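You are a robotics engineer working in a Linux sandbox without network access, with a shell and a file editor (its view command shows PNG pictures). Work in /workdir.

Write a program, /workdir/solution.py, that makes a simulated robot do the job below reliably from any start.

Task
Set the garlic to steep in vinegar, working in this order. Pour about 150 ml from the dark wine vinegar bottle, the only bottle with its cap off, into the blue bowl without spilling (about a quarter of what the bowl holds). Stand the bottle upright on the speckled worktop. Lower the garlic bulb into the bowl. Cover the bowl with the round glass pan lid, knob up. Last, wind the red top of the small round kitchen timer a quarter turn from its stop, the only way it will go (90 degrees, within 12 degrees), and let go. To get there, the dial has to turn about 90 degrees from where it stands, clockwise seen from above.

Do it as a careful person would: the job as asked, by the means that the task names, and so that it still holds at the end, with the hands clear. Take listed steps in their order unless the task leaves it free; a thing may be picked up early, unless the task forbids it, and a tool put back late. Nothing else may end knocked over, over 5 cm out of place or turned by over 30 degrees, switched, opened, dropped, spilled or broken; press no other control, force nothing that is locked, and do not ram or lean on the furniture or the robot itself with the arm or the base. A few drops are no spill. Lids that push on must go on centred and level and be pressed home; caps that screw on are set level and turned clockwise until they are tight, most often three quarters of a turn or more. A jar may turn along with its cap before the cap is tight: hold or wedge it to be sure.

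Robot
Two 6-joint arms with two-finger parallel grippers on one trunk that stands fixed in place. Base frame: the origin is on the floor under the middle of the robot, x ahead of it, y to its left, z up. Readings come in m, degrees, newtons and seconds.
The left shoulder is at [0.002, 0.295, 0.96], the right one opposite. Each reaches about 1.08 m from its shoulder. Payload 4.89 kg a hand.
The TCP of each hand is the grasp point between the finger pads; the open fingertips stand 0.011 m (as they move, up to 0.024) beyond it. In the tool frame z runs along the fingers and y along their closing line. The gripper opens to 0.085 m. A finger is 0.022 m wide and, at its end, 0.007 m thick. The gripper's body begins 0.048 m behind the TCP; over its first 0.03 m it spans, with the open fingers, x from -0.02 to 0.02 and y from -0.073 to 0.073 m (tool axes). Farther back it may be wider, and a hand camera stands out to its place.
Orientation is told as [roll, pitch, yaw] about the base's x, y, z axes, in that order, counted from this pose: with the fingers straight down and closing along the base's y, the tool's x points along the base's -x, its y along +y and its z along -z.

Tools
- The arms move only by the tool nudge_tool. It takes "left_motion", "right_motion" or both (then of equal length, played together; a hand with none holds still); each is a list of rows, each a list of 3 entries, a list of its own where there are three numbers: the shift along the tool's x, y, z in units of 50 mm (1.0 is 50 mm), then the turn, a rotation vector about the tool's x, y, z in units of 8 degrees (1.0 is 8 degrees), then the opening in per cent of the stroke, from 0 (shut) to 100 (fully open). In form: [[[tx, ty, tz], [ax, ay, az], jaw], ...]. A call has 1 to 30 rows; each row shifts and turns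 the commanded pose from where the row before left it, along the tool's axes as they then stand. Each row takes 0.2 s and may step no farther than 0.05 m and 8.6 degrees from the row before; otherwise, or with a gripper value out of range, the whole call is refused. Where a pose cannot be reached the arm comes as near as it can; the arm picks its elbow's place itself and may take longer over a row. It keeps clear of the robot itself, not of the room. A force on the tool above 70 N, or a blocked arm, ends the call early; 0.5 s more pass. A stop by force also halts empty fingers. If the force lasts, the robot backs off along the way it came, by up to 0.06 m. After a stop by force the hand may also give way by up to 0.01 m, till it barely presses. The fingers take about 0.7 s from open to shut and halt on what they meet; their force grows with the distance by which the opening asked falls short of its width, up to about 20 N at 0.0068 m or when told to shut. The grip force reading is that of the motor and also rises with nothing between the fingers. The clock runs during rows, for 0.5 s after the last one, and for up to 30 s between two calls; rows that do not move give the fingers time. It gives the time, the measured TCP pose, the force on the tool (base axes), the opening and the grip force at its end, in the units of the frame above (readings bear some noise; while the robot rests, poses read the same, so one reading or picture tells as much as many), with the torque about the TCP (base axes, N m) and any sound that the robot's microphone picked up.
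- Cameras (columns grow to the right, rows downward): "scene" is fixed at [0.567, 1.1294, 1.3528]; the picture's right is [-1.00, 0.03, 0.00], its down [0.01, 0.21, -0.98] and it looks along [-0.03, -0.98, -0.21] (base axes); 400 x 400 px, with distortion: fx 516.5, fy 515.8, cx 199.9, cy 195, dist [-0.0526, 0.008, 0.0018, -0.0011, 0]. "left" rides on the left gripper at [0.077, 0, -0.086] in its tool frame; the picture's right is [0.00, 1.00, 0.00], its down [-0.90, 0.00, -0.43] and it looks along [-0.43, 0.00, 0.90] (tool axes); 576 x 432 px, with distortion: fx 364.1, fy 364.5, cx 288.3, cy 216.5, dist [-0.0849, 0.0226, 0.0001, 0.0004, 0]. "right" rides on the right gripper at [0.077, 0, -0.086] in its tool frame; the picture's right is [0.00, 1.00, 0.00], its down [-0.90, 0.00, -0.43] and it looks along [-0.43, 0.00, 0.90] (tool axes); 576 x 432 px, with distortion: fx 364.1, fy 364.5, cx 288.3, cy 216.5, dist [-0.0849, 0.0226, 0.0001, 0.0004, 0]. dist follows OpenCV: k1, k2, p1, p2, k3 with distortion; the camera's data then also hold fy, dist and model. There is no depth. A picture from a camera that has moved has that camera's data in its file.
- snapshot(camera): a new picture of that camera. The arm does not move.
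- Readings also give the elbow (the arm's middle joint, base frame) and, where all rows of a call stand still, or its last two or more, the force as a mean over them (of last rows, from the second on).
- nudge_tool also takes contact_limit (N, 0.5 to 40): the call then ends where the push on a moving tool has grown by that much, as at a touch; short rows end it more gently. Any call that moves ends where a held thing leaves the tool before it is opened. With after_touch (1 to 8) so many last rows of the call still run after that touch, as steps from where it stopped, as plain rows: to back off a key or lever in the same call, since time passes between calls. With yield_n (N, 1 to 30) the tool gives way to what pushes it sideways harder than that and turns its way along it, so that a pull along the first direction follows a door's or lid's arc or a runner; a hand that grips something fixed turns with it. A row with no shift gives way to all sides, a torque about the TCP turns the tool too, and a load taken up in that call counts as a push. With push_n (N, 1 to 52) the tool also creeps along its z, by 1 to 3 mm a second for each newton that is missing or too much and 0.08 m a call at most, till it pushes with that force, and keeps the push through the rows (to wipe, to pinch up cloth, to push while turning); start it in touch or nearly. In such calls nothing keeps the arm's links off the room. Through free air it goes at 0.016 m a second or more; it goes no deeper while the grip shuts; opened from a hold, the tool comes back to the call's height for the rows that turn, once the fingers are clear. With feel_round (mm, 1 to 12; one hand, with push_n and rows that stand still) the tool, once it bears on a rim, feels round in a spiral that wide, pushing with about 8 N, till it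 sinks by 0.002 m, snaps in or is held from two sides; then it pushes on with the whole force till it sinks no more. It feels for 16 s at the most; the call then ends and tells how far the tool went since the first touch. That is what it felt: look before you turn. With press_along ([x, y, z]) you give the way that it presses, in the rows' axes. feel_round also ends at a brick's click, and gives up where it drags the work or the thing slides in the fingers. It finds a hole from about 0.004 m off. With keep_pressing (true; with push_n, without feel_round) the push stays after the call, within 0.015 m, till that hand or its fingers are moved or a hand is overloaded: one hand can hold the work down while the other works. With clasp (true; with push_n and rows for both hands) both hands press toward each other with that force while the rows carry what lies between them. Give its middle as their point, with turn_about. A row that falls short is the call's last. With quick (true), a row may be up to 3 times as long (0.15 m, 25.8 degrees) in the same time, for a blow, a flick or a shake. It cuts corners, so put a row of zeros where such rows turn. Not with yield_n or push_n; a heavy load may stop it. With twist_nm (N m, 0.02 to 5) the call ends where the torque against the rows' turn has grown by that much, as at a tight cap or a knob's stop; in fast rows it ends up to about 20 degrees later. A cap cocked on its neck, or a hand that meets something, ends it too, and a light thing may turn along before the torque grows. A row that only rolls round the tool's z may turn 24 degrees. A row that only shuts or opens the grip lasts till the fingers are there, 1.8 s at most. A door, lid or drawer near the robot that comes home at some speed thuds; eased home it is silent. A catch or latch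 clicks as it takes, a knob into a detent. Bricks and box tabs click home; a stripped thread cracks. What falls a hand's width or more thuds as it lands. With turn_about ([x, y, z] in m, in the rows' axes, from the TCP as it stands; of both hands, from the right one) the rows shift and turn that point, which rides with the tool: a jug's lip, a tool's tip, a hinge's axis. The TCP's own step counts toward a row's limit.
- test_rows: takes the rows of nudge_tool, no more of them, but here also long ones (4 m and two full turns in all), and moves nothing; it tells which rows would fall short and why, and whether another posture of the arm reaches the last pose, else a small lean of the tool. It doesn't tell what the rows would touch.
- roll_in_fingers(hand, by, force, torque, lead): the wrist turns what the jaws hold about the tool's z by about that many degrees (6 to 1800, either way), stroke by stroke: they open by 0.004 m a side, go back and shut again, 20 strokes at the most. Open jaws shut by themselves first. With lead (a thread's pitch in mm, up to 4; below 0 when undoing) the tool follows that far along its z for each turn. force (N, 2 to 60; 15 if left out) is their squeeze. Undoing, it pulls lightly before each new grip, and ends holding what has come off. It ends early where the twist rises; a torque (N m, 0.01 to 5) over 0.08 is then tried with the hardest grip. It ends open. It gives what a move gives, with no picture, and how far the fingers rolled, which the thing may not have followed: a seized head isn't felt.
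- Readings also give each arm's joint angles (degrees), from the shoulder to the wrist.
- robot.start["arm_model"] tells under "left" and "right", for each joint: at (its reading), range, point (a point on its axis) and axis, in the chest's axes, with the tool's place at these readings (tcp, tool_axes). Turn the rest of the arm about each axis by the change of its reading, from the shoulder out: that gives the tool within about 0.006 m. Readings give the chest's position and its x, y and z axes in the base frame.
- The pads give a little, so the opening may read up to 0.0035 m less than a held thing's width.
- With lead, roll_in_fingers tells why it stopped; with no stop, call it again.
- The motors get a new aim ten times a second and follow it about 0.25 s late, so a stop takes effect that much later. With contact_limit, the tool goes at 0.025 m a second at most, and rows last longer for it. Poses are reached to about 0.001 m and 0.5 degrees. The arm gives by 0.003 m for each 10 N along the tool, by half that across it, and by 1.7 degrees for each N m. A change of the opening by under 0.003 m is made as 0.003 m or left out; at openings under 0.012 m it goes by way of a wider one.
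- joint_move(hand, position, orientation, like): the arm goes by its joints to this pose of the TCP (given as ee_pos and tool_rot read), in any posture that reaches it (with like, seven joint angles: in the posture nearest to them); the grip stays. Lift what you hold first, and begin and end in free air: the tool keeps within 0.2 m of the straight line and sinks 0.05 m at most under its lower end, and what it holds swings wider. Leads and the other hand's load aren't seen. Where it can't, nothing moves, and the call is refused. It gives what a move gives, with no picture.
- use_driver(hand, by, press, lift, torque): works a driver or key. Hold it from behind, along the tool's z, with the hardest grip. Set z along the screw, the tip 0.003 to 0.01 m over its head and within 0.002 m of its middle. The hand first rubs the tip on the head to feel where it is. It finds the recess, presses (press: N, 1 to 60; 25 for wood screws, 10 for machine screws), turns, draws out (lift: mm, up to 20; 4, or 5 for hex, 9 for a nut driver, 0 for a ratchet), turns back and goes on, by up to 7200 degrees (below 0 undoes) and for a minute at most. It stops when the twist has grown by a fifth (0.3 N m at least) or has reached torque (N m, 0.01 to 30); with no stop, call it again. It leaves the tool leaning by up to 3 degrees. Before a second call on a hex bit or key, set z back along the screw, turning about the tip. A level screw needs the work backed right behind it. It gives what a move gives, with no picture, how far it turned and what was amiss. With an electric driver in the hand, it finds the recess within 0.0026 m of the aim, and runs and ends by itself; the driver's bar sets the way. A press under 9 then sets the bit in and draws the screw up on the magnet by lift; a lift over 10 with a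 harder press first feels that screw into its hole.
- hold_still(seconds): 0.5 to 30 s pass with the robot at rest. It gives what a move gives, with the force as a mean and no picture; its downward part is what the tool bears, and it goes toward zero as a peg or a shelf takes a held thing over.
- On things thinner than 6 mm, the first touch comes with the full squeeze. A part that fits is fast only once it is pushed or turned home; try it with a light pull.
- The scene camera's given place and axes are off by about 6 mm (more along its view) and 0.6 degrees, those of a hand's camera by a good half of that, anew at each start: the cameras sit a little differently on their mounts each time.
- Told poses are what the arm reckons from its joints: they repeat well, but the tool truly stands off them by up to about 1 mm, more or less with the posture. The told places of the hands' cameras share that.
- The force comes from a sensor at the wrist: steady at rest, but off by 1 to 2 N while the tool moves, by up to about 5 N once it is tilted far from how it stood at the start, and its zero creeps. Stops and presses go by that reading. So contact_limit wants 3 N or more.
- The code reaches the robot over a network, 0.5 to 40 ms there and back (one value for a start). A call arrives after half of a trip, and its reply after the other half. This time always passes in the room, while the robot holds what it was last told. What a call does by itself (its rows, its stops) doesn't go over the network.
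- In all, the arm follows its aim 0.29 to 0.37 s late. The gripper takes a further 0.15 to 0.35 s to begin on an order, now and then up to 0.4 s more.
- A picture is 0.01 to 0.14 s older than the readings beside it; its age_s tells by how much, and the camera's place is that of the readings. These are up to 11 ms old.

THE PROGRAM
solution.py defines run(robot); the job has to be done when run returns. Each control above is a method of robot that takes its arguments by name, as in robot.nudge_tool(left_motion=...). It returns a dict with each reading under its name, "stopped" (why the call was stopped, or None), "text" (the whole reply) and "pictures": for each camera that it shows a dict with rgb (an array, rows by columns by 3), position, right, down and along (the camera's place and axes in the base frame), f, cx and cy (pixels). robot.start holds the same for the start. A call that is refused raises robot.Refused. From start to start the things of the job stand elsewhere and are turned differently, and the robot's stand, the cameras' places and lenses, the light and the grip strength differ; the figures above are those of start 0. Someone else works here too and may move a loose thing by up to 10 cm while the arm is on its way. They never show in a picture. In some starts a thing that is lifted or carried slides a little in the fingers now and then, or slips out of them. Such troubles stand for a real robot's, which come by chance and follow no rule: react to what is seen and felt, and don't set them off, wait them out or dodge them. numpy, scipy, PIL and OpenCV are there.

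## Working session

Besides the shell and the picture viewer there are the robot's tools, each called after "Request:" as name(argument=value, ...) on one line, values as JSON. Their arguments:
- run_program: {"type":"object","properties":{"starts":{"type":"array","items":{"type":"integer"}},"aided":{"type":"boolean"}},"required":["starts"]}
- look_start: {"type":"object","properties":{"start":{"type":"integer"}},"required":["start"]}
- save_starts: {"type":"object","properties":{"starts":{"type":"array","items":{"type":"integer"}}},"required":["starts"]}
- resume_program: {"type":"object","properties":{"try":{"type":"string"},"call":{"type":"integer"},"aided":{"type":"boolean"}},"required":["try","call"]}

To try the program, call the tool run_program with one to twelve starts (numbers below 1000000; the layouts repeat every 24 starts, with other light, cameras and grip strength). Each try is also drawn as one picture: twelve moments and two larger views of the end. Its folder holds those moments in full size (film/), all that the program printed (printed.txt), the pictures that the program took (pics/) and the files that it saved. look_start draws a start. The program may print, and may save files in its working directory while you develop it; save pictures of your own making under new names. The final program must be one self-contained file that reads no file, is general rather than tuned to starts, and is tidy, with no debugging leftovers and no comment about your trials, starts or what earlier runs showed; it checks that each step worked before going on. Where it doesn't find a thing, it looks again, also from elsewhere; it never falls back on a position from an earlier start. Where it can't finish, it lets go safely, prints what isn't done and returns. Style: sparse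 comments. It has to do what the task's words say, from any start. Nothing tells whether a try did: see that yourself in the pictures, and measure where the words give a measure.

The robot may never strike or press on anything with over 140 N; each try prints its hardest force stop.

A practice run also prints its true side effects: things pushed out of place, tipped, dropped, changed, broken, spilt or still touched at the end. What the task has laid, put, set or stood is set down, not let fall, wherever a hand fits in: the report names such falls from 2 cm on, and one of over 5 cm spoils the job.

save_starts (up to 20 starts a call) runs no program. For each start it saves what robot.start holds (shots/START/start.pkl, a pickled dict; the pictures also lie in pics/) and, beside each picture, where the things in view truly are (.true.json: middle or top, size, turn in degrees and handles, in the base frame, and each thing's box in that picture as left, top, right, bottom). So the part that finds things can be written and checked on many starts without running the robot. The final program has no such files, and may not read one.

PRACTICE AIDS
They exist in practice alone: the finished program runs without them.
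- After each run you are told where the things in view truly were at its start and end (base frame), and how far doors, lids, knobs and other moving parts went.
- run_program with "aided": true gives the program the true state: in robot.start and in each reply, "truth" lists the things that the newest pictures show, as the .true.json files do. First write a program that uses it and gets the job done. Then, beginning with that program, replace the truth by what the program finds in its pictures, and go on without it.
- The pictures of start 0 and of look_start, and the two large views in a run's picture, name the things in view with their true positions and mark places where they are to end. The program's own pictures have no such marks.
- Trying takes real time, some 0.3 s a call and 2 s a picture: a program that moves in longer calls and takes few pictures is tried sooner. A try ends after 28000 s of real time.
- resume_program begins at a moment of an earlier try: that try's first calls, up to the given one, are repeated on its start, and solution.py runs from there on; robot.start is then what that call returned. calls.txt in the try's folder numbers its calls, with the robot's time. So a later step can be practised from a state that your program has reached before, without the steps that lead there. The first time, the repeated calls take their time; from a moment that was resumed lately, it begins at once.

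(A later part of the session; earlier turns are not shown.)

View /workdir/dev/m.png

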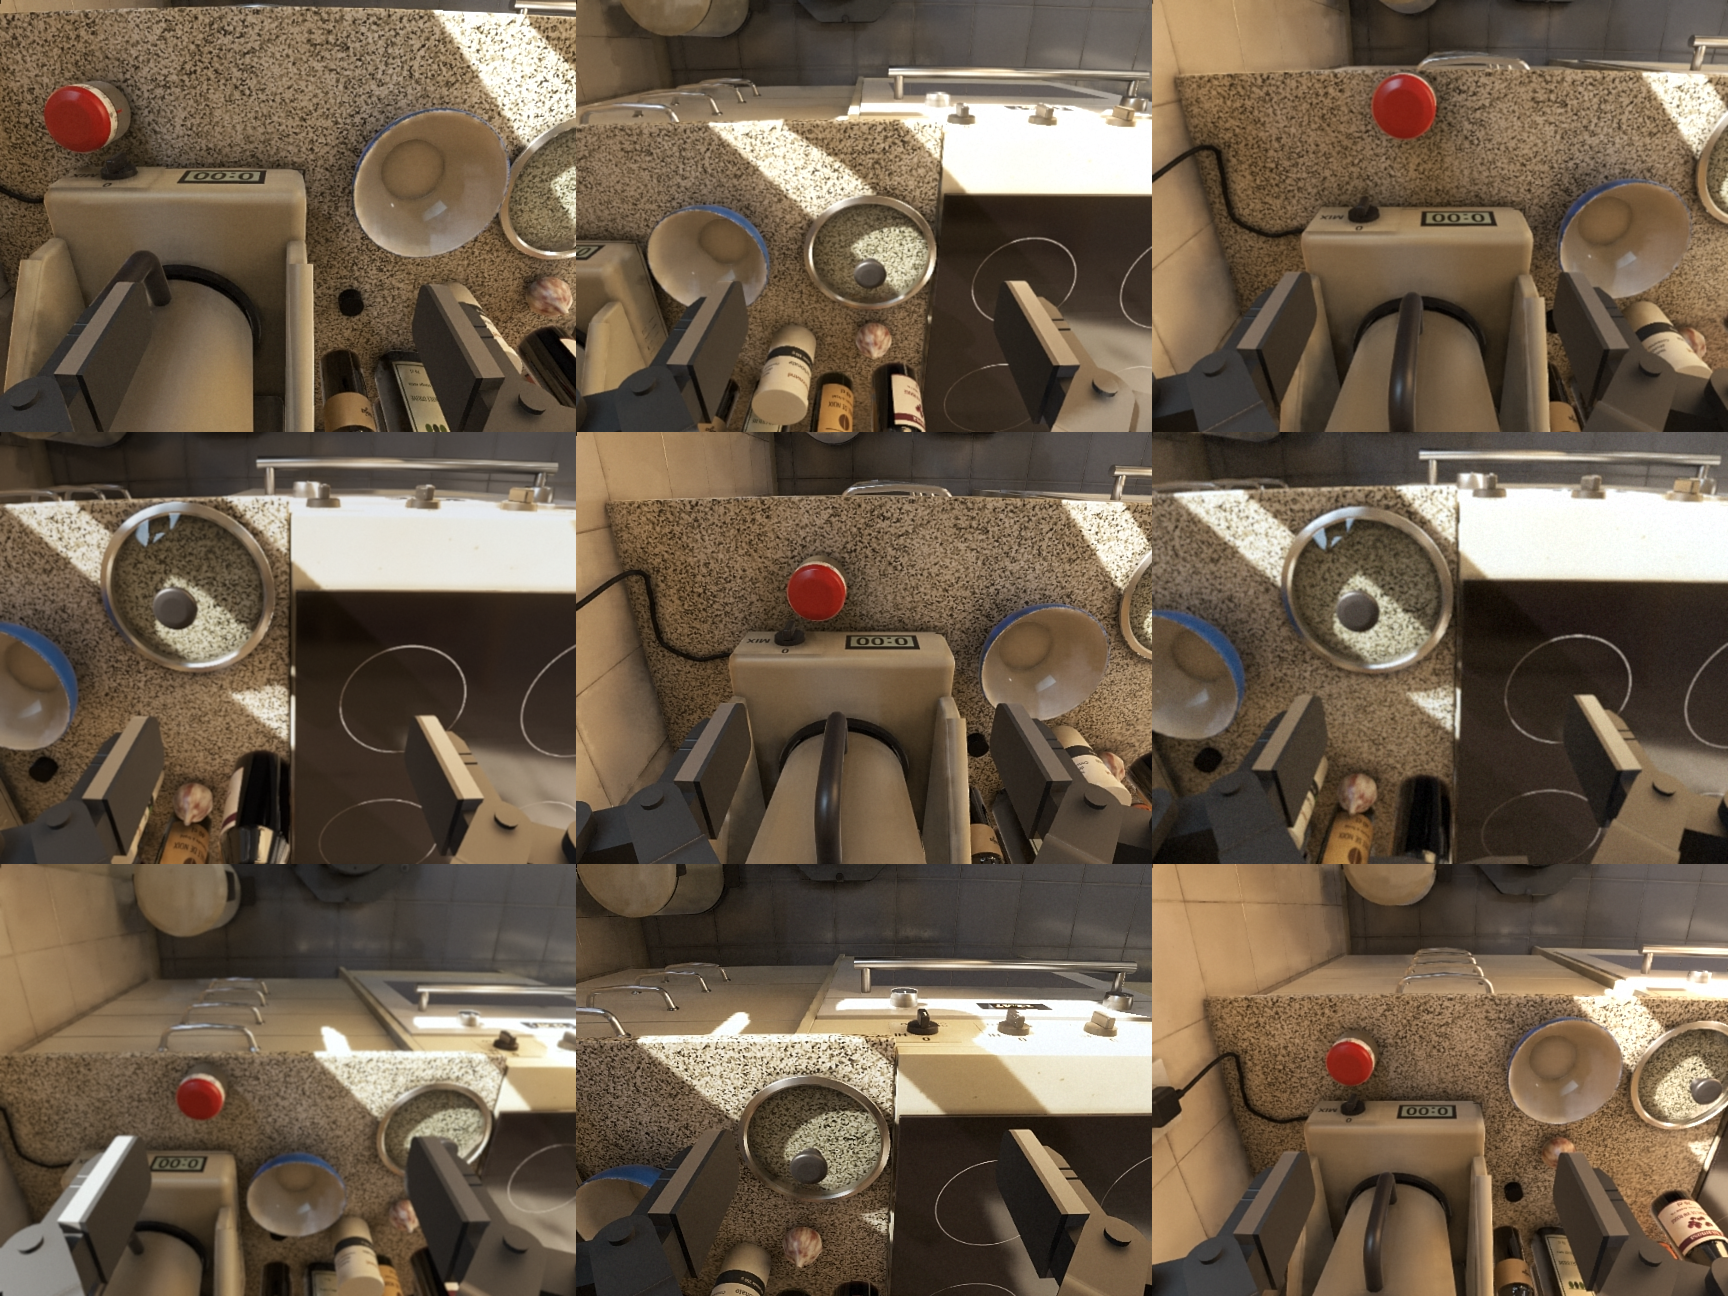

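View /workdir/dev/m2.png

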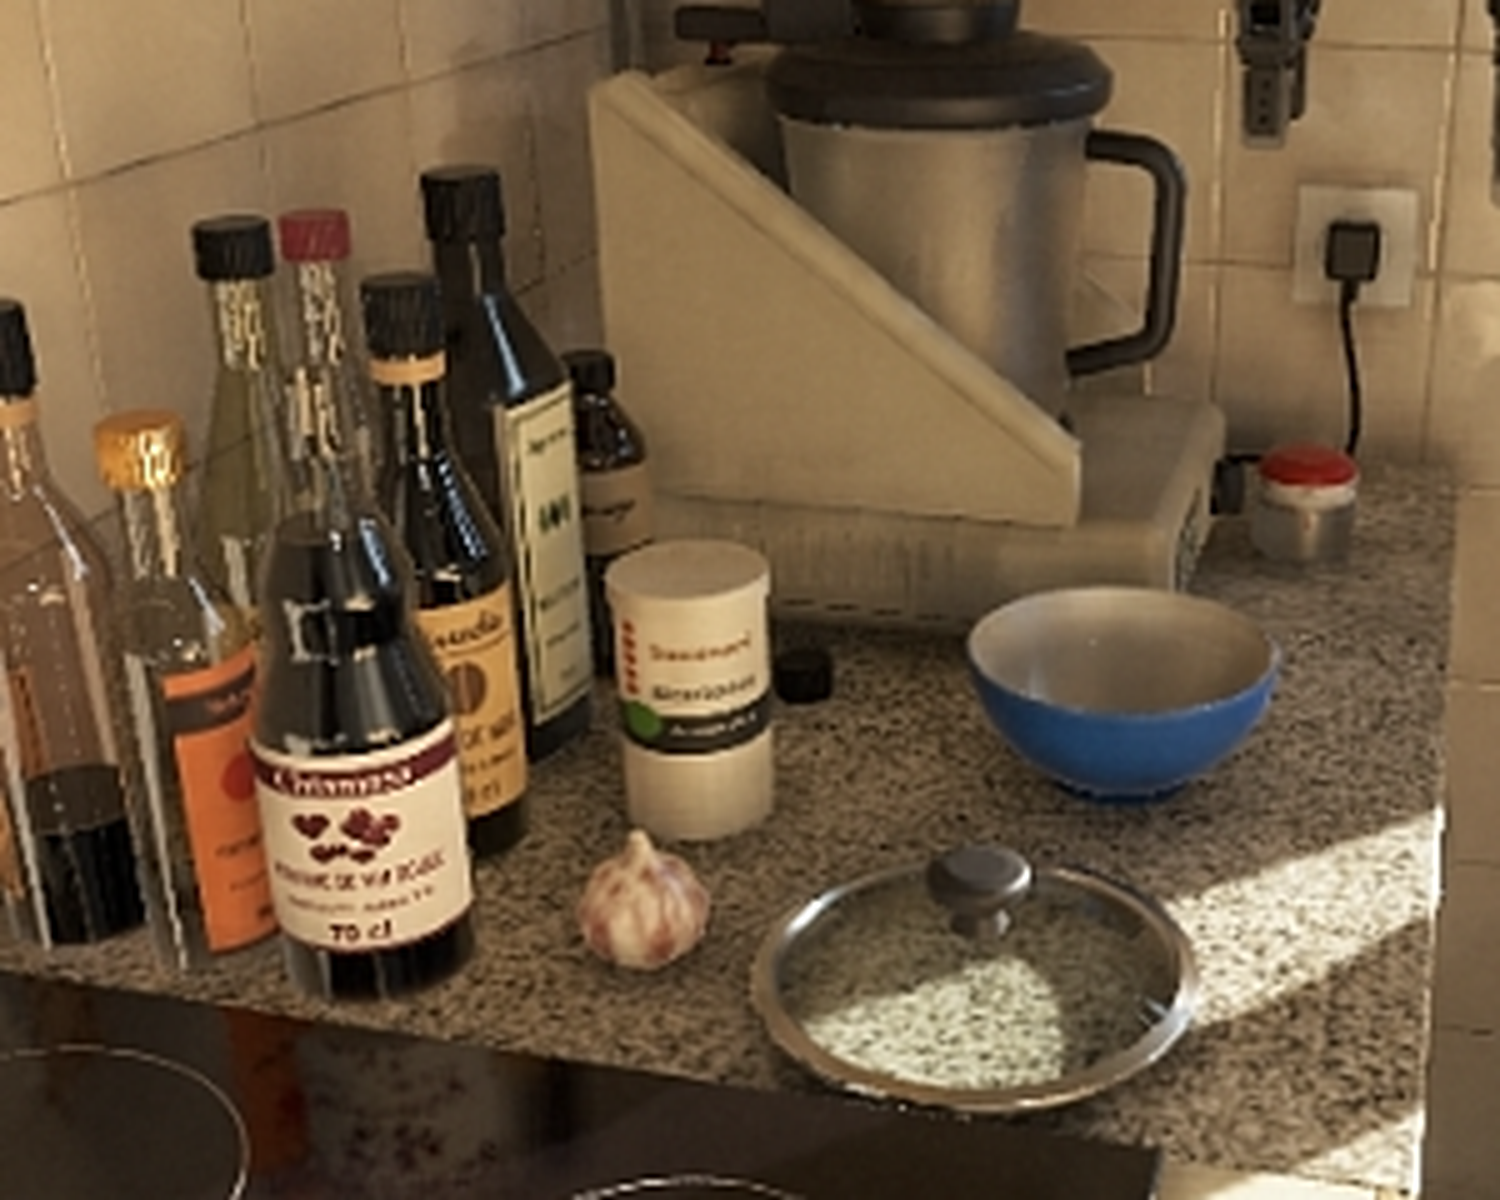

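```bash
cd /workdir
cat > dev/base.py <<'E'
import numpy as np, cv2, pickle, time
from scipy.spatial.transform import Rotation as Rot
R0 = np.diag([-1., 1., -1.])
def rot_of(rpy): return Rot.from_euler('xyz', rpy, degrees=True).as_matrix() @ R0
def rpy_of(R): return Rot.from_matrix(R @ R0).as_euler('xyz', degrees=True)
def rv(v): return Rot.from_rotvec(v).as_matrix()
def logR(R): return Rot.from_matrix(R).as_rotvec()
def aim(heading, dip, roll=0.):
    h, d = np.radians([heading, dip])
    z = np.array([np.cos(h)*np.cos(d), np.sin(h)*np.cos(d), -np.sin(d)])
    x = np.array([np.cos(h)*np.sin(d), np.sin(h)*np.sin(d), np.cos(d)])
    return np.stack([x, np.cross(z, x), z], 1) @ rv([0, 0, np.radians(roll)])
J = [0, 1, 3, 4, 5, 6]
class Kin:
    def __init__(s, start, hand):
        m = start['arm_model'][hand]; c = np.array(start['chest position'])
        s.at = np.array(m['at'])[J]; s.rng = np.array(m['range'])[J]
        s.pt = np.array(m['point'])[J] + c; s.ax = np.array(m['axis'])[J]
        s.ax /= np.linalg.norm(s.ax, axis=1)[:, None]
        s.tcp = np.array(m['tcp']) + c; s.R = np.array(m['tool_axes']).T
    def fk(s, q):
        R = np.eye(3); t = np.zeros(3); P = []; A = []
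        for i in range(6):
            P.append(R @ s.pt[i] + t); A.append(R @ s.ax[i])
            Ri = rv(s.ax[i]*np.radians(q[i]-s.at[i]))
            t = t + R @ (s.pt[i] - Ri @ s.pt[i]); R = R @ Ri
        return R @ s.tcp + t, R @ s.R, np.array(P), np.array(A)
    def ik(s, p, R, q):
        q = np.array(q, float)
        for _ in range(100):
            pp, RR, P, A = s.fk(q)
            e = np.r_[p-pp, logR(R @ RR.T)*.3]
            if np.linalg.norm(e) < 1e-4: return q
            Jm = np.r_[np.cross(A, pp-P).T, A.T*.3]
            d = np.linalg.solve(Jm.T@Jm + 1e-4*np.eye(6), Jm.T@e)
            q += np.degrees(d*min(1, .3/np.abs(d).max()))
        return None
class Bot:
    def __init__(s, robot):
        s.r = robot; s.last = robot.start; s.jaw = {'left': 100, 'right': 100}; s.n = 0
    def pose(s, h): return np.array(s.last[h+'_ee_pos']), rot_of(s.last[h+'_tool_rot'])
    def path(s, h, poses, jaw=None, **kw):
        if jaw is not None: s.jaw[h] = jaw
        p, R = s.pose(h); rows = []
        for p1, R1 in poses:
            rows.append([list(map(float, R.T@(p1-p)/.05)), list(map(float, np.degrees(logR(R.T@R1))/8)), s.jaw[h]]); p, R = p1, R1
        for i in range(0, len(rows), 30):
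            s.last = s.r.nudge_tool(**{h+'_motion': rows[i:i+30]}, **kw)
            if s.last['stopped']: print('STOP', s.last['stopped']); break
        return s.last
    def move(s, h, p1, R1=None, step=.04, turn=7., jaw=None, **kw):
        p, R = s.pose(h); p1 = np.array(p1, float)
        if R1 is None: R1 = R
        w = logR(R.T@R1)
        n = int(max(1, np.ceil(1.2*max(np.linalg.norm(p1-p)/step, np.degrees(np.linalg.norm(w))/turn))))
        v = np.minimum(1, np.minimum(np.arange(1, n+1), np.arange(n, 0, -1))/max(1, n/6)); u = np.cumsum(v)/v.sum()
        s.path(h, [(p+(p1-p)*a, R@rv(w*a)) for a in u], jaw, **kw)
        p, R = s.pose(h)
        print('move', h, np.round(p1, 3), 'err mm', np.round((p-p1)*1e3, 1), np.round(np.degrees(logR(R@R1.T)), 1), 'q', s.last[h+'_joint angles'], 'F', s.last[h+'_contact_force'], 't', s.last['time'], list(s.last.get('pictures', {})))
        return s.last
    def snap(s, cam, name):
        r = s.r.snapshot(camera=cam)
        pickle.dump(dict(r['pictures'][cam], state={k: v for k, v in s.last.items() if k not in ('pictures', 'arm_model')}, truth=r.get('truth')), open(name+'.pkl', 'wb'))
        return r
E
cat > dev/k1.py <<'E'
import sys; sys.path.insert(0,'dev')
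from base import *
st=pickle.load(open('shots/2/start.pkl','rb'))
K=Kin(st,'left')
np.set_printoptions(precision=3,suppress=True,linewidth=150)
for p,hd,dip in [((.45,.35,1.25),0,30),((.45,.35,1.25),-40,0),((.55,.35,1.25),-40,20),((.804,.11,1.045),-55,0),((.804,.11,1.045),-70,0),((.904,.11,1.045),-55,0),((.56,.0,1.1),0,0),((.47,.0,1.1),0,0),((.41,-.14,1.07),-90,0),((.45,-.04,1.07),-45,0),((.762,.025,.975),-30,45),((.762,.025,.975),-30,70),((.56,-.14,.975),-30,90)]:
    q=K.ik(np.array(p),aim(hd,dip),[20,20,90,190,-90,0])
    if q is None: print(p,hd,dip,None); continue
    _,_,P,A=K.fk(q); print(p,hd,dip,q,'elbow',P[2],'w1',P[3])
print(aim(0,90),aim(180,90), rpy_of(aim(-55,0)))
E
python3 dev/k1.py
```

```text
(0.45, 0.35, 1.25) 0 30 [-22.638 -25.5    98.881 311.349 -70.523 -11.777] elbow [-0.106  0.343  1.344] w1 [0.24  0.488 1.456]
(0.45, 0.35, 1.25) -40 0 [-59.869 -21.767 143.241 211.49   -9.871 180.026] elbow [-0.013  0.28   1.355] w1 [0.155 0.569 1.15 ]
(0.55, 0.35, 1.25) -40 20 [-37.928  -1.262  91.608 300.224 -23.229 -57.978] elbow [0.057 0.409 1.385] w1 [0.366 0.65  1.383]
(0.804, 0.11, 1.045) -55 0 [ -2.121  35.063  79.496  24.558 -32.874   0.007] elbow [0.304 0.422 1.308] w1 [0.66  0.435 1.145]
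(0.804, 0.11, 1.045) -70 0 [ -4.488  41.85   67.773  19.633 -15.507   0.019] elbow [0.343 0.435 1.277] w1 [0.711 0.464 1.145]
(0.904, 0.11, 1.045) -55 0 [ -1.818  48.998  54.861  13.861 -33.177   0.01 ] elbow [0.381 0.423 1.239] w1 [0.761 0.435 1.145]
(0.56, 0.0, 1.1) 0 0 [  42.654   16.4     98.942   25.339 -132.648   -0.001] elbow [0.143 0.334 1.368] w1 [0.404 0.094 1.2  ]
(0.47, 0.0, 1.1) 0 0 [  50.957   11.155  105.695   26.848 -140.952   -0.002] elbow [0.106 0.352 1.377] w1 [0.327 0.08  1.2  ]
(0.41, -0.14, 1.07) -90 0 [ 25.778  15.805 104.7    30.505 -25.771   0.008] elbow [0.161 0.363 1.369] w1 [0.465 0.216 1.17 ]
(0.45, -0.04, 1.07) -45 0 [ 31.127   1.199 122.062  33.258 -76.122   0.003] elbow [0.064 0.409 1.385] w1 [0.345 0.24  1.17 ]
(0.762, 0.025, 0.975) -30 45 [ 16.992  94.08  -50.975 267.356 -80.837  -9.277] elbow [0.463 0.289 0.93 ] w1 [0.719 0.211 1.216]
(0.762, 0.025, 0.975) -30 70 None
(0.56, -0.14, 0.975) -30 90 None
[[ 1.  0.  0.]
 [ 0. -1.  0.]
 [ 0.  0. -1.]] [[-1.  0. -0.]
 [ 0.  1.  0.]
 [ 0.  0. -1.]] [-125.   90.    0.]<sys>:0: UserWarning: Gimbal lock detected. Setting third angle to zero since it is not possible to uniquely determine all angles.
```

```bash
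cd /workdir; cat dev/base.py > solution.py; cat >> solution.py <<'E'
def run(robot):
    np.set_printoptions(precision=4,suppress=True,linewidth=150)
    b=Bot(robot); K=Kin(robot.start,'left'); KR=Kin(robot.start,'right')
    import os; print(os.getcwd(), os.listdir('.'))
    r=b.move('right',[.40,-.25,1.25]); print(r['text'], list(r))
    r=b.move('left',[.42,.35,1.25])
    p=np.array([.48,.35,1.25]); R=aim(-20,5)
    q=K.ik(p,R,[20,10,100,25,-70,0]); print(q)
    try:
        b.last=robot.joint_move(hand='left',position=list(p),orientation=list(rpy_of(R)),like=[q[0],q[1],0,*q[2:]])
        print(b.last['text'])
    except robot.Refused as e:
        print('refused',e); return
    r=b.snap('left','a1'); print(r['text'], list(r)); b.snap('scene','a2')
    b.move('left',[.45,.33,1.25],aim(-30,-35)); b.snap('left','a3')
    b.move('left',[.45,.3,1.25],aim(-75,-15)); b.snap('left','a4')
    b.move('left',[.68,.29,1.06],aim(-55,0)); r=b.snap('left','a5'); print(b.last['text'], r['pictures']['left']['along'], b.pose('left')[1]); b.snap('scene','a6')
    b.move('right',[.38,-.22,1.25],aim(225,115)); b.snap('right','a7')
    for i in range(3):
        r=robot.hold_still(seconds=2); print(r['left_contact_force'],r['left_moment'],r['right_contact_force'],r['right_moment'])
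E
```

```text
(no output)
```

Request:
run_program(starts=[2], aided=true)

```text
start 2: the program ran to its end; ended at 25 s after 17 calls; force stops 0; side effects: none; picture: runs/003_start2/film.png
truly, at the start (base frame, m): wine vinegar bottle middle [0.804, 0.11, 1.071], turned -159.0 degrees; cereal bowl middle [0.541, -0.128, 0.979], turned 13.0 degrees; corner worktop top [0.68, -0.24, 0.945], turned -90.0 degrees; garlic bulb middle [0.704, 0.075, 0.973], turned 65.0 degrees; saucepan lid middle [0.564, 0.069, 0.974], turned 91.0 degrees; dial middle [0.481, -0.457, 0.993], turned to 0.0 degrees (shut 0.0, open 355.0); mixer lid middle [0.72, -0.37, 1.26], turned -90.0 degrees; mixer jug middle [0.667, -0.37, 1.129], turned -90.0 degrees; mixer dial middle [0.529, -0.43, 0.989], turned to 0.0 degrees (shut 0.0, open 90.0); jug mixer middle [0.694, -0.37, 1.101], turned -90.0 degrees; kitchen timer middle [0.481, -0.457, 0.962], turned -172.0 degrees; bicarbonate lid middle [0.728, -0.05, 1.061], turned -162.0 degrees; soy sauce bottle cap middle [0.835, -0.185, 1.112], turned -161.0 degrees; wine vinegar bottle cap middle [0.72, -0.18, 0.954], turned -90.0 degrees; jug mixer plug middle [0.47, -0.628, 1.1], turned 180.0 degrees; olive oil bottle cap middle [0.846, -0.095, 1.218], turned -98.0 degrees
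truly, at the end (base frame, m): wine vinegar bottle middle [0.804, 0.11, 1.071], turned -159.0 degrees; cereal bowl middle [0.541, -0.128, 0.979], turned 13.0 degrees; corner worktop top [0.68, -0.24, 0.945], turned -90.0 degrees; garlic bulb middle [0.704, 0.075, 0.973], turned 65.0 degrees; saucepan lid middle [0.564, 0.069, 0.974], turned 91.0 degrees; dial middle [0.481, -0.457, 0.993], turned to 0.0 degrees (shut 0.0, open 355.0); cider vinegar bottle middle [0.876, 0.115, 1.059], turned -99.0 degrees; cider vinegar bottle cap middle [0.876, 0.115, 1.166], turned -99.0 degrees; walnut oil bottle middle [0.822, 0.01, 1.075], turned -134.0 degrees; balsamic vinegar bottle middle [0.944, 0.108, 1.078], turned 112.0 degrees; walnut oil bottle cap middle [0.822, 0.01, 1.195], turned -134.0 degrees; bicarbonate lid middle [0.728, -0.05, 1.061], turned -162.0 degrees; back small ring knob middle [0.39, 0.31, 0.872], turned to 0.0 degrees (shut 0.0, open 150.0); bicarbonate tub middle [0.728, -0.05, 1.004], turned -162.0 degrees; balsamic vinegar bottle cap middle [0.944, 0.108, 1.199], turned 112.0 degrees; mixer lid middle [0.72, -0.37, 1.26], turned -90.0 degrees
truly, parts that move: dial turns from 0 (shut) to 355 (open) degrees: 0 at the start, 0 to 0 on the way, 0 at the end; mixer dial turns from 0 (shut) to 90 (open) degrees: 0 at the start, 0 to 0 on the way, 0 at the end; back large ring knob turns from 0 (shut) to 150 (open) degrees: 0 at the start, 0 to 0 on the way, 0 at the end; back small ring knob turns from 0 (shut) to 150 (open) degrees: 0 at the start, 0 to 0 on the way, 0 at the end; front small ring knob turns from 0 (shut) to 150 (open) degrees: 0 at the start, 0 to 0 on the way, 0 at the end; mixer safety pin slides from 0 (shut) to 5 (open) mm: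 4 at the start, 4 to 4 on the way, 4 at the end

[-47.4257 -32.2174 115.0539 -20.0198 -23.0833 -11.8526]
time: 6.8
left_ee_pos: [0.4797, 0.3499, 1.2497]
left_tool_rot: [1.5, 85.1, 161.5]
left_contact_force: [-0.9, -0.3, -0.4]
left_moment: [0.06, -0.05, 0.07]
left_opening: 0.0853
left_finger_force: 0.0
left_joint angles: [-47.5, -32.4, 0.0, 115.2, -19.9, -23.0, -11.6]
left_elbow: [-0.0879, 0.248, 1.319]
right_ee_pos: [0.4004, -0.2498, 1.2499]
right_tool_rot: [0.0, 0.0, 0.0]
right_contact_force: [-0.3, -0.5, -0.3]
right_moment: [0.09, -0.03, 0.02]
right_opening: 0.0853
right_finger_force: 0.1
right_joint angles: [5.9, -15.9, 0.0, 87.6, 71.8, 90.0, 5.9]
right_elbow: [-0.057, -0.425, 1.3691]
chest position: [-0.0001, -0.0, 0.96]
chest axes: [[1.0, 0.0, 0.0], [0.0, 1.0, 0.0], [0.0, 0.0, 1.0]]
taken ['stopped', 'text', 'taken', 'truth', 'pictures']
move left [0.45 0.33 1.25] err mm [-0.5 -0.5  0.6] [0.3 0.1 0.2] q [-40.4, -44.0, 0.0, 150.3, 80.5, -39.3, 57.7] F [-1.5, 1.0, -2.5] t 9.1 []
move left [0.45 0.3  1.25] err mm [ 0.9  0.7 -0.3] [-0.1  0.1 -0.3] q [-40.5, -0.4, 0.0, 136.6, 194.4, -29.6, 151.7] F [-0.4, 1.0, -2.6] t 11.7 []
move left [0.68 0.29 1.06] err mm [0.4 0.2 0.2] [0.  0.  0.2] q [-24.1, 18.0, 0.0, 103.3, 31.6, -11.1, 0.1] F [-0.8, 1.0, -1.4] t 14.8 []
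time: 14.8
left_ee_pos: [0.6804, 0.2902, 1.0602]
left_tool_rot: [-110.6, 90.0, 14.6]
left_contact_force: [-0.8, 1.0, -1.4]
left_moment: [-0.07, -0.06, 0.06]
left_opening: 0.0853
left_finger_force: 0.1
left_joint angles: [-24.1, 18.0, 0.0, 103.3, 31.6, -11.1, 0.1]
left_elbow: [0.183, 0.4673, 1.3641]
right_ee_pos: [0.4005, -0.25, 1.2499]
right_tool_rot: [0.0, -0.1, 0.0]
right_contact_force: [-0.5, -0.8, -0.6]
right_moment: [0.1, -0.1, 0.0]
right_opening: 0.0853
right_finger_force: 0.1
right_joint angles: [5.9, -15.9, 0.0, 87.6, 71.8, 90.0, 5.9]
right_elbow: [-0.057, -0.425, 1.3691]
left joints allow a turn about the tool's z of: [170.0, -170.0]
chest position: [0.0, -0.0001, 0.96]
chest axes: [[1.0, -0.0001, -0.0001], [0.0001, 1.0, 0.0001], [0.0001, -0.0001, 1.0]] [ 0.5206 -0.7382 -0.4291] [[ 0.     -0.8171  0.5764]
 [-0.     -0.5764 -0.8171]
 [ 1.      0.     -0.    ]]
move right [ 0.38 -0.22  1.25] err mm [-0.7  0.   0.1] [-0.1 -0.2  0. ] q [-1.4, -32.1, 0.0, 104.5, 90.5, 72.3, -43.6] F [-1.0, -0.4, -0.6] t 17.4 []
[-0.2, 0.7, -1.5] [-0.09, -0.08, 0.01] [-1.1, -0.2, -0.6] [0.05, -0.17, -0.02]
[-0.5, 0.7, -1.6] [-0.08, -0.07, 0.04] [-1.1, -0.3, -0.6] [0.06, -0.17, -0.01]
[-0.5, 0.6, -1.6] [-0.09, -0.09, 0.06] [-1.1, -0.3, -0.5] [0.06, -0.16, 0.0]
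```

```bash
cd /workdir; ls runs/ runs/003_start2 runs/003_start2/*/; head -c 1500 runs/003_start2/printed.txt; cat runs/003_start2/calls.txt | cut -c1-200; python3 - <<'E'
from PIL import Image
import pickle,glob
W=Image.new('RGB',(576*3,432*2))
for i,n in enumerate(['a1','a3','a4','a5','a6','a7']):
    f=glob.glob(f'/workdir/runs/003_start2/**/{n}.pkl',recursive=True)[0]
    W.paste(Image.fromarray(pickle.load(open(f,'rb'))['rgb']),((i%3)*576,(i//3)*432))
W.save('/workdir/dev/m.png')
E
```

```text
runs/:
003_start2

runs/003_start2:
a1.pkl
a2.pkl
a3.pkl
a4.pkl
a5.pkl
a6.pkl
a7.pkl
calls.txt
film
film.png
pics
printed.txt
solution.py

runs/003_start2/film/:
00_0s.png
01_7s.png
02_7s.png
03_7s.png
04_15s.png
05_15s.png
06_15s.png
07_15s.png
08_20s.png
09_25s.png
10_25s.png
11_25s.png

runs/003_start2/pics/:
000_left.json
000_left.png
000_right.json
000_right.png
000_scene.json
000_scene.png
005_left.json
005_left.png
006_scene.json
006_scene.png
008_left.json
008_left.png
010_left.json
010_left.png
013_left.json
013_left.png
014_scene.json
014_scene.png
016_right.json
016_right.png
/workdir/runs/003_start2 ['.link', 'solution.py', 'printed.txt', 'pics']
move right [ 0.4  -0.25  1.25] err mm [ 0.5  0.3 -0.3] [ 0.  -0.1  0. ] q [6.0, -15.9, 0.0, 87.7, 71.9, 90.0, 6.0] F [0.2, -0.3, -0.9] t 1.3 []
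time: 1.3
left_ee_pos: [0.3827, 0.0657, 1.291]
left_tool_rot: [0.0, 0.0, 0.0]
left_contact_force: [0.9, 0.4, 0.1]
left_moment: [-0.06, 0.12, 0.01]
left_opening: 0.0853
left_finger_force: 0.1
left_joint angles: [31.4, -0.4, 0.0, 68.2, 67.8, 90.0, 31.4]
left_elbow: [0.054, 0.415, 1.385]
right_ee_pos: [0.4005, -0.2497, 1.2497]
right_tool_rot: [0.0, -0.1, 0.0]
right_contact_force: [0.2, -0.3, -0.9]
right_moment: [0.06, 0.05, 0.03]
right_opening: 0.0853
right_finger_force: 0.0
right_joint angles: [6.0, -15.9, 0.0, 87.7, 71.9, 90.0, 6.0]
right_elbow: [-0.057, -0.425, 1.3691]
right joints allow a turn about the tool's z of: [170.0, -180.0]
chest position: [-0.0001, -0.0, 0.96]
chest axes: [[1.0, -0.0001, 0.0], [0.0001, 1.0, 0.0], [0.0, 0.0, 1.0]] ['stopped', 'text', 'time', 'left_ee_pos', 'left_tool_rot', 'left_contact_force', 'left_moment', 'left_opening', 'left_finger_force', 'left_joint angles', 'left_elbow', 'right_ee_pos', 'right_tool_rot', 'right_contact_force', 'right_moment', 'right_opening', 'right_finger_force', 'right_joint angles', 'right_elbow', "right joints allow a turn about the tool's z of", 'chest position', 'chest axes', 'truth', 'pictures']
move left [0.42 0.35 1.25] err mm [-0.1 -0.4  0.2] [-0.2  0.  -0.1] q [-10.5, -17.7, 0.0, 88.7, 71.0, 89.8, -101 1.3 s nudge_tool
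2 3.8 s nudge_tool
3 6.8 s joint_move
4 6.8 s snapshot
5 6.9 s snapshot
6 9.1 s nudge_tool
7 9.2 s snapshot
8 11.7 s nudge_tool
9 11.8 s snapshot
10 14.8 s nudge_tool
11 14.8 s snapshot
12 14.9 s snapshot
13 17.4 s nudge_tool
14 17.4 s snapshot
15 19.9 s hold_still
16 22.4 s hold_still
17 24.9 s hold_still
```

View /workdir/dev/m.png

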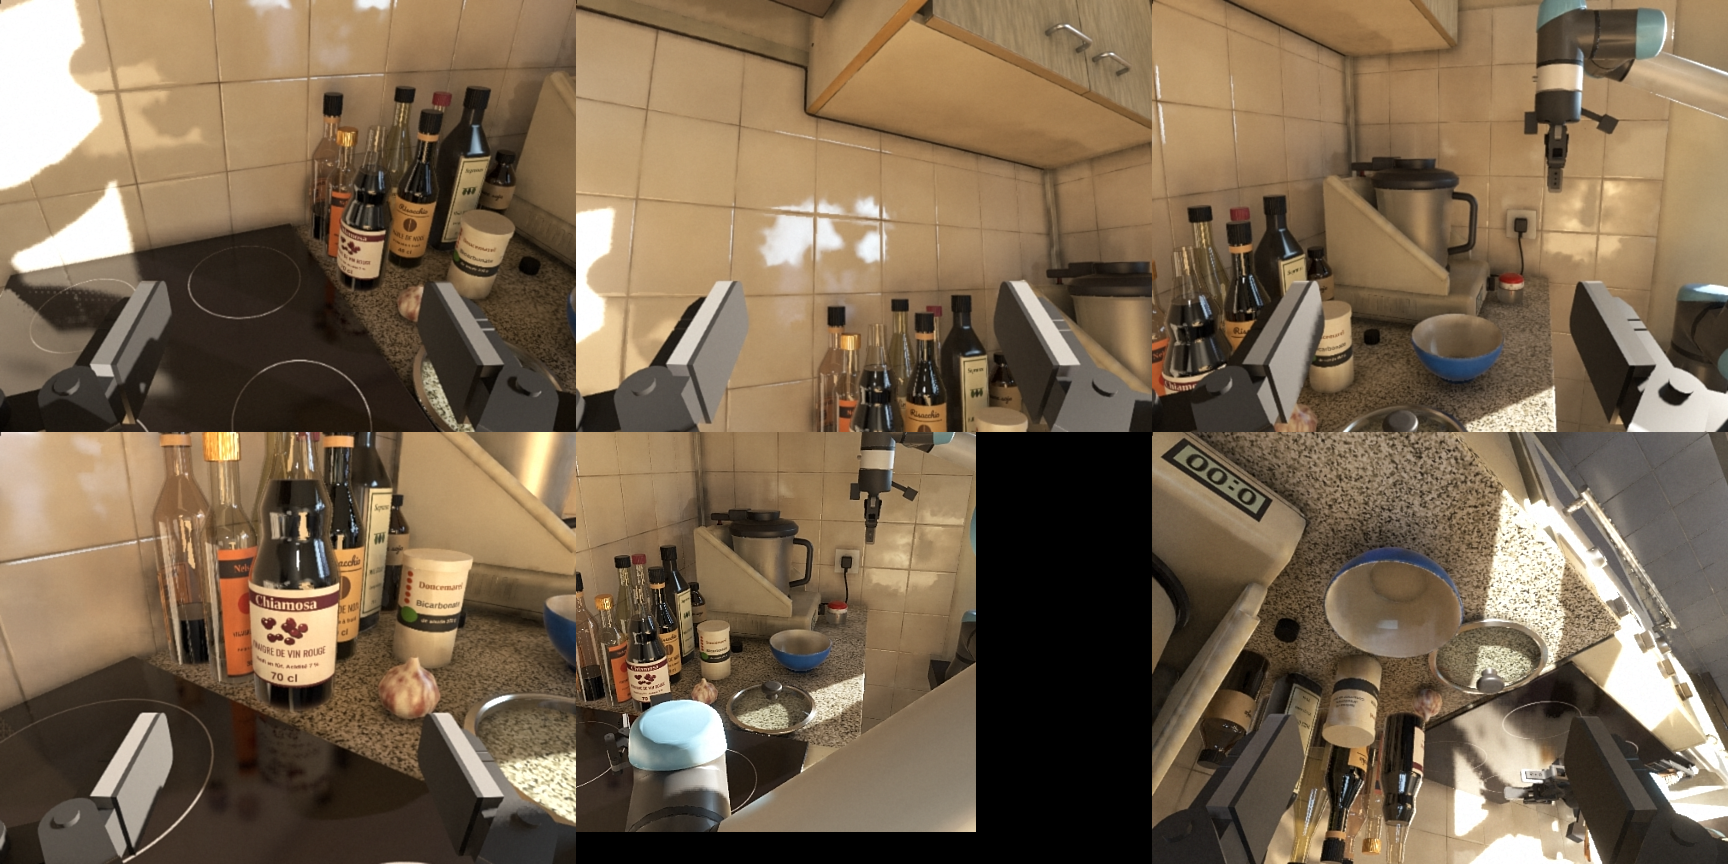

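```bash
cd /workdir; cat > dev/vis.py <<'E'
import numpy as np, cv2, pickle, json
def load(f): return pickle.load(open(f,'rb'))
def Kof(p): return np.array([[p['f'],0,p['cx']],[0,p['fy'],p['cy']],[0,0,1.]])
def Rof(p): return np.stack([p['right'],p['down'],p['along']],1)
def proj(p,X):
    X=np.asarray(X,float); c=(X-p['position'])@Rof(p); x=c[...,0]/c[...,2]; y=c[...,1]/c[...,2]
    k1,k2,p1,p2,k3=p['dist']; r2=x*x+y*y; g=1+k1*r2+k2*r2*r2
    return np.stack([p['f']*(x*g+2*p1*x*y+p2*(r2+2*x*x))+p['cx'], p['fy']*(y*g+p1*(r2+2*y*y)+2*p2*x*y)+p['cy']],-1)
def ray(p,uv):
    n=cv2.undistortPoints(np.asarray(uv,float).reshape(-1,1,2),Kof(p),np.asarray(p['dist'],float)).reshape(-1,2)
    return np.c_[n,np.ones(len(n))]@Rof(p).T
def onplane(p,uv,n,d):
    r=ray(p,uv); n=np.array(n,float); t=(d-p['position']@n)/(r@n); return p['position']+r*t[:,None]
def tri(obs):
    A=np.zeros((3,3));b=np.zeros(3)
    for p,uv in obs:
        r=ray(p,uv)[0]; r/=np.linalg.norm(r); M=np.eye(3)-np.outer(r,r); A+=M; b+=M@p['position']
    return np.linalg.solve(A,b)
def ortho(p,o,u,v,nu,nv,res):
    a,b=np.meshgrid(np.arange(nu)*res,np.arange(nv)*res)
    uv=proj(p,np.array(o)+a[...,None]*np.array(u)+b[...,None]*np.array(v)).astype(np.float32)
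    return cv2.remap(p['rgb'],uv[...,0],uv[...,1],cv2.INTER_CUBIC)
def grid(im,step):
    im=im.copy()
    for i in range(0,im.shape[1],step): im[::4,i]=(0,255,0)
    for i in range(0,im.shape[0],step): im[i,::4]=(0,255,0)
    return im
def save(f,im): cv2.imwrite(f,np.ascontiguousarray(im[...,::-1]))
E
python3 - <<'E'
import sys; sys.path.insert(0,'/workdir/dev')
from vis import *
np.set_printoptions(precision=3,suppress=True)
d='/workdir/runs/003_start2/'
a1,a3,a4,a5,a6=[load(d+n+'.pkl') for n in ['a1','a3','a4','a5','a6']]
print('wall/hob',onplane(a1,[(290,226),(10,275)],[0,0,1],.945))
print('cab back',onplane(a3,[(815-576,113),(1047-576,167)],[1,0,0],1.0))
z=onplane(a3,[(815-576,113)],[1,0,0],1.0)[0,2]
print('cab front',onplane(a3,[(925-576,22),(1152-576,143)],[0,0,1],z), onplane(a4,[(1457-1152,45),(1352-1152,55)],[0,0,1],z))
ims=[]
for p in [a1,a5]:
    c=np.array([.804,.11,0]); v=c-p['position']; v[2]=0; v/=np.linalg.norm(v); u=np.array([v[1],-v[0],0])
    ims.append(grid(ortho(p,c-u*.06+[0,0,1.225],u,[0,0,-1],360,900,1/3000),30))
ims.append(grid(ortho(a4,[.40+.11,-.25,1.54],[-1,0,0],[0,0,-1],660,900,1/3000),30))
save('/workdir/dev/m.png',np.hstack(ims))
E
```

```text
wall/hob [[0.991 0.16  0.945]
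 [1.002 0.667 0.945]]
cab back [[ 1.     0.128  1.592]
 [ 1.    -0.649  1.597]]
cab front [[ 0.673  0.108  1.592]
 [ 0.716 -0.674  1.592]] [[ 0.651 -0.638  1.592]
 [ 0.985 -0.657  1.592]]
```

View /workdir/dev/m.png

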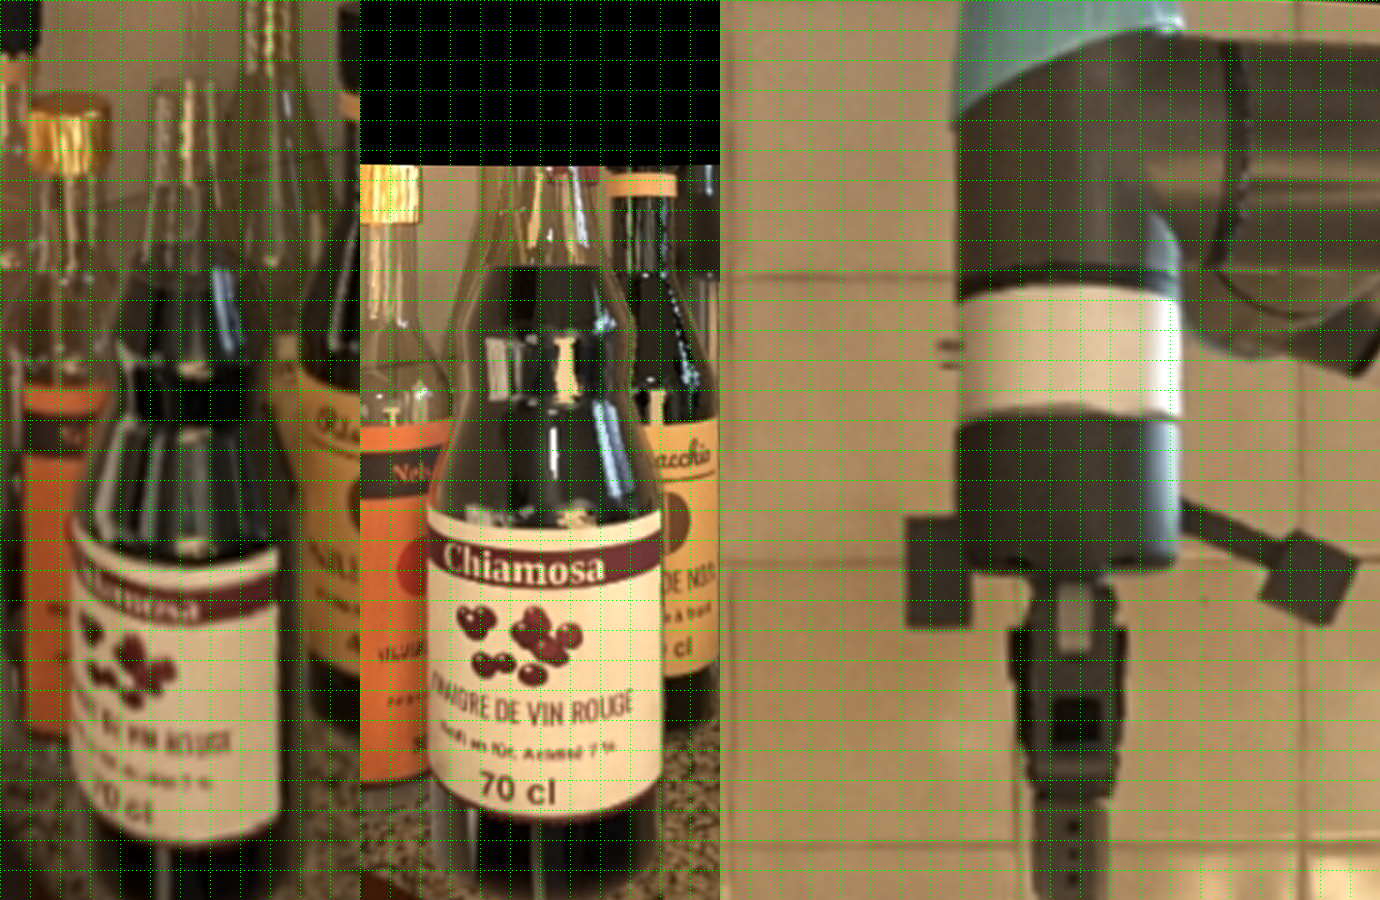

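```bash
cd /workdir
cat dev/base.py > solution.py; cat >> solution.py <<'E'
def run(robot):
    np.set_printoptions(precision=4,suppress=True,linewidth=150)
    b=Bot(robot); K=Kin(robot.start,'left')
    T={t['name']:t for t in robot.start['truth']}
    bot=np.array(T['wine vinegar bottle']['centre']); bowl=np.array(T['cereal bowl']['centre'])
    b.move('right',[bowl[0]-.08,bowl[1]-.09,1.22]); b.snap('right','e')
    b.move('left',[.45,.22,1.25])
    R=aim(-25,20); g=np.r_[bot[:2],1.043]; d=np.array([np.cos(np.radians(-25)),np.sin(np.radians(-25)),0])
    p=g-d*.2+[0,0,.15]
    q=K.ik(p,R,[20,10,100,25,-70,0]); print(q)
    b.last=robot.joint_move(hand='left',position=list(p),orientation=list(rpy_of(R)),like=[q[0],q[1],0,*q[2:]])
    b.snap('left','b0')
    b.move('left',g-R[:,2]*.12,R); b.snap('left','b1')
    b.move('left',g-d*.002,R,step=.02); b.snap('left','b2')
    def hold(tag,s=1):
        r=b.last=robot.hold_still(seconds=s); print(tag,r['time'],r['left_contact_force'],r['left_moment'],r['left_opening'],r['left_finger_force'],r['left_ee_pos'],r['stopped'], [l for l in r['text'].split('\n') if 'sound' in l or 'hear' in l])
    hold('pre')
    b.path('left',[b.pose('left')],jaw=0); hold('grip'); b.snap('left','b3')
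    p0,Rg=b.pose('left'); foot=Rg.T@(np.r_[bot[:2],.945]-p0)
    b.move('left',p0+[0,0,.02],R,step=.01); hold('lift')
    b.move('left',p0+[-.03,.02,.09],R,step=.02); hold('lift2'); b.snap('left','b4')
    hd=0; Y=rv([0,0,np.radians(hd+25)]); ax=np.array([np.cos(np.radians(hd)),np.sin(np.radians(hd)),0]); u=np.array([ax[1],-ax[0],0])
    def pose(th):
        B=rv(ax*np.radians(th)); Rt=B@Y@R
        lip=Rt@foot+B@(np.array([0,0,.253])+u*.012)
        low=min((Rt@foot+B@(u*.039))[2], min((Rt@np.array([x,y,z]))[2] for x in(-.02,.02) for y in (-.073,.073) for z in (-.048,-.078)))
        pos=np.r_[bowl[:2],0]-u*(.015+.12*max(0,1-th/50))-lip; pos[2]=1.013-low
        return pos,Rt,pos+lip
    b.move('left',*pose(0)[:2],step=.025); hold('up'); hold('up'); b.snap('right','r_0')
    b.path('left',[pose(t)[:2] for t in np.linspace(0,50,21)[1:]]); hold('50')
    for th in range(54,88,2):
        b.path('left',[pose(t)[:2] for t in (th-1,th)]); b.snap('right',f'r_{th}a')
        if th in (74,): b.snap('scene','s'); b.snap('left','l74')
        hold(f'th {th} {pose(th)[2]}',2); b.snap('right',f'r_{th}')
    for th in (70,60,50):
        b.path('left',[pose(t)[:2] for t in np.linspace(th+10,th,5)]); hold(f'back {th}',2)
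    b.path('left',[pose(t)[:2] for t in np.linspace(50,0,21)[1:]]); hold('up'); hold('up'); b.snap('right','r_end'); b.snap('left','b5')
    b.move('left',p0+[-.03,.02,.09],R,step=.025); hold('lift2')
    b.move('left',p0+[0,0,.02],R,step=.02); hold('lift')
    b.move('left',p0+[0,0,-.005],R,step=.004,contact_limit=5); hold('down')
    b.path('left',[b.pose('left')],jaw=100); hold('open')
    b.move('left',g-R[:,2]*.12,R,step=.02)
E
```

```text
(no output)
```

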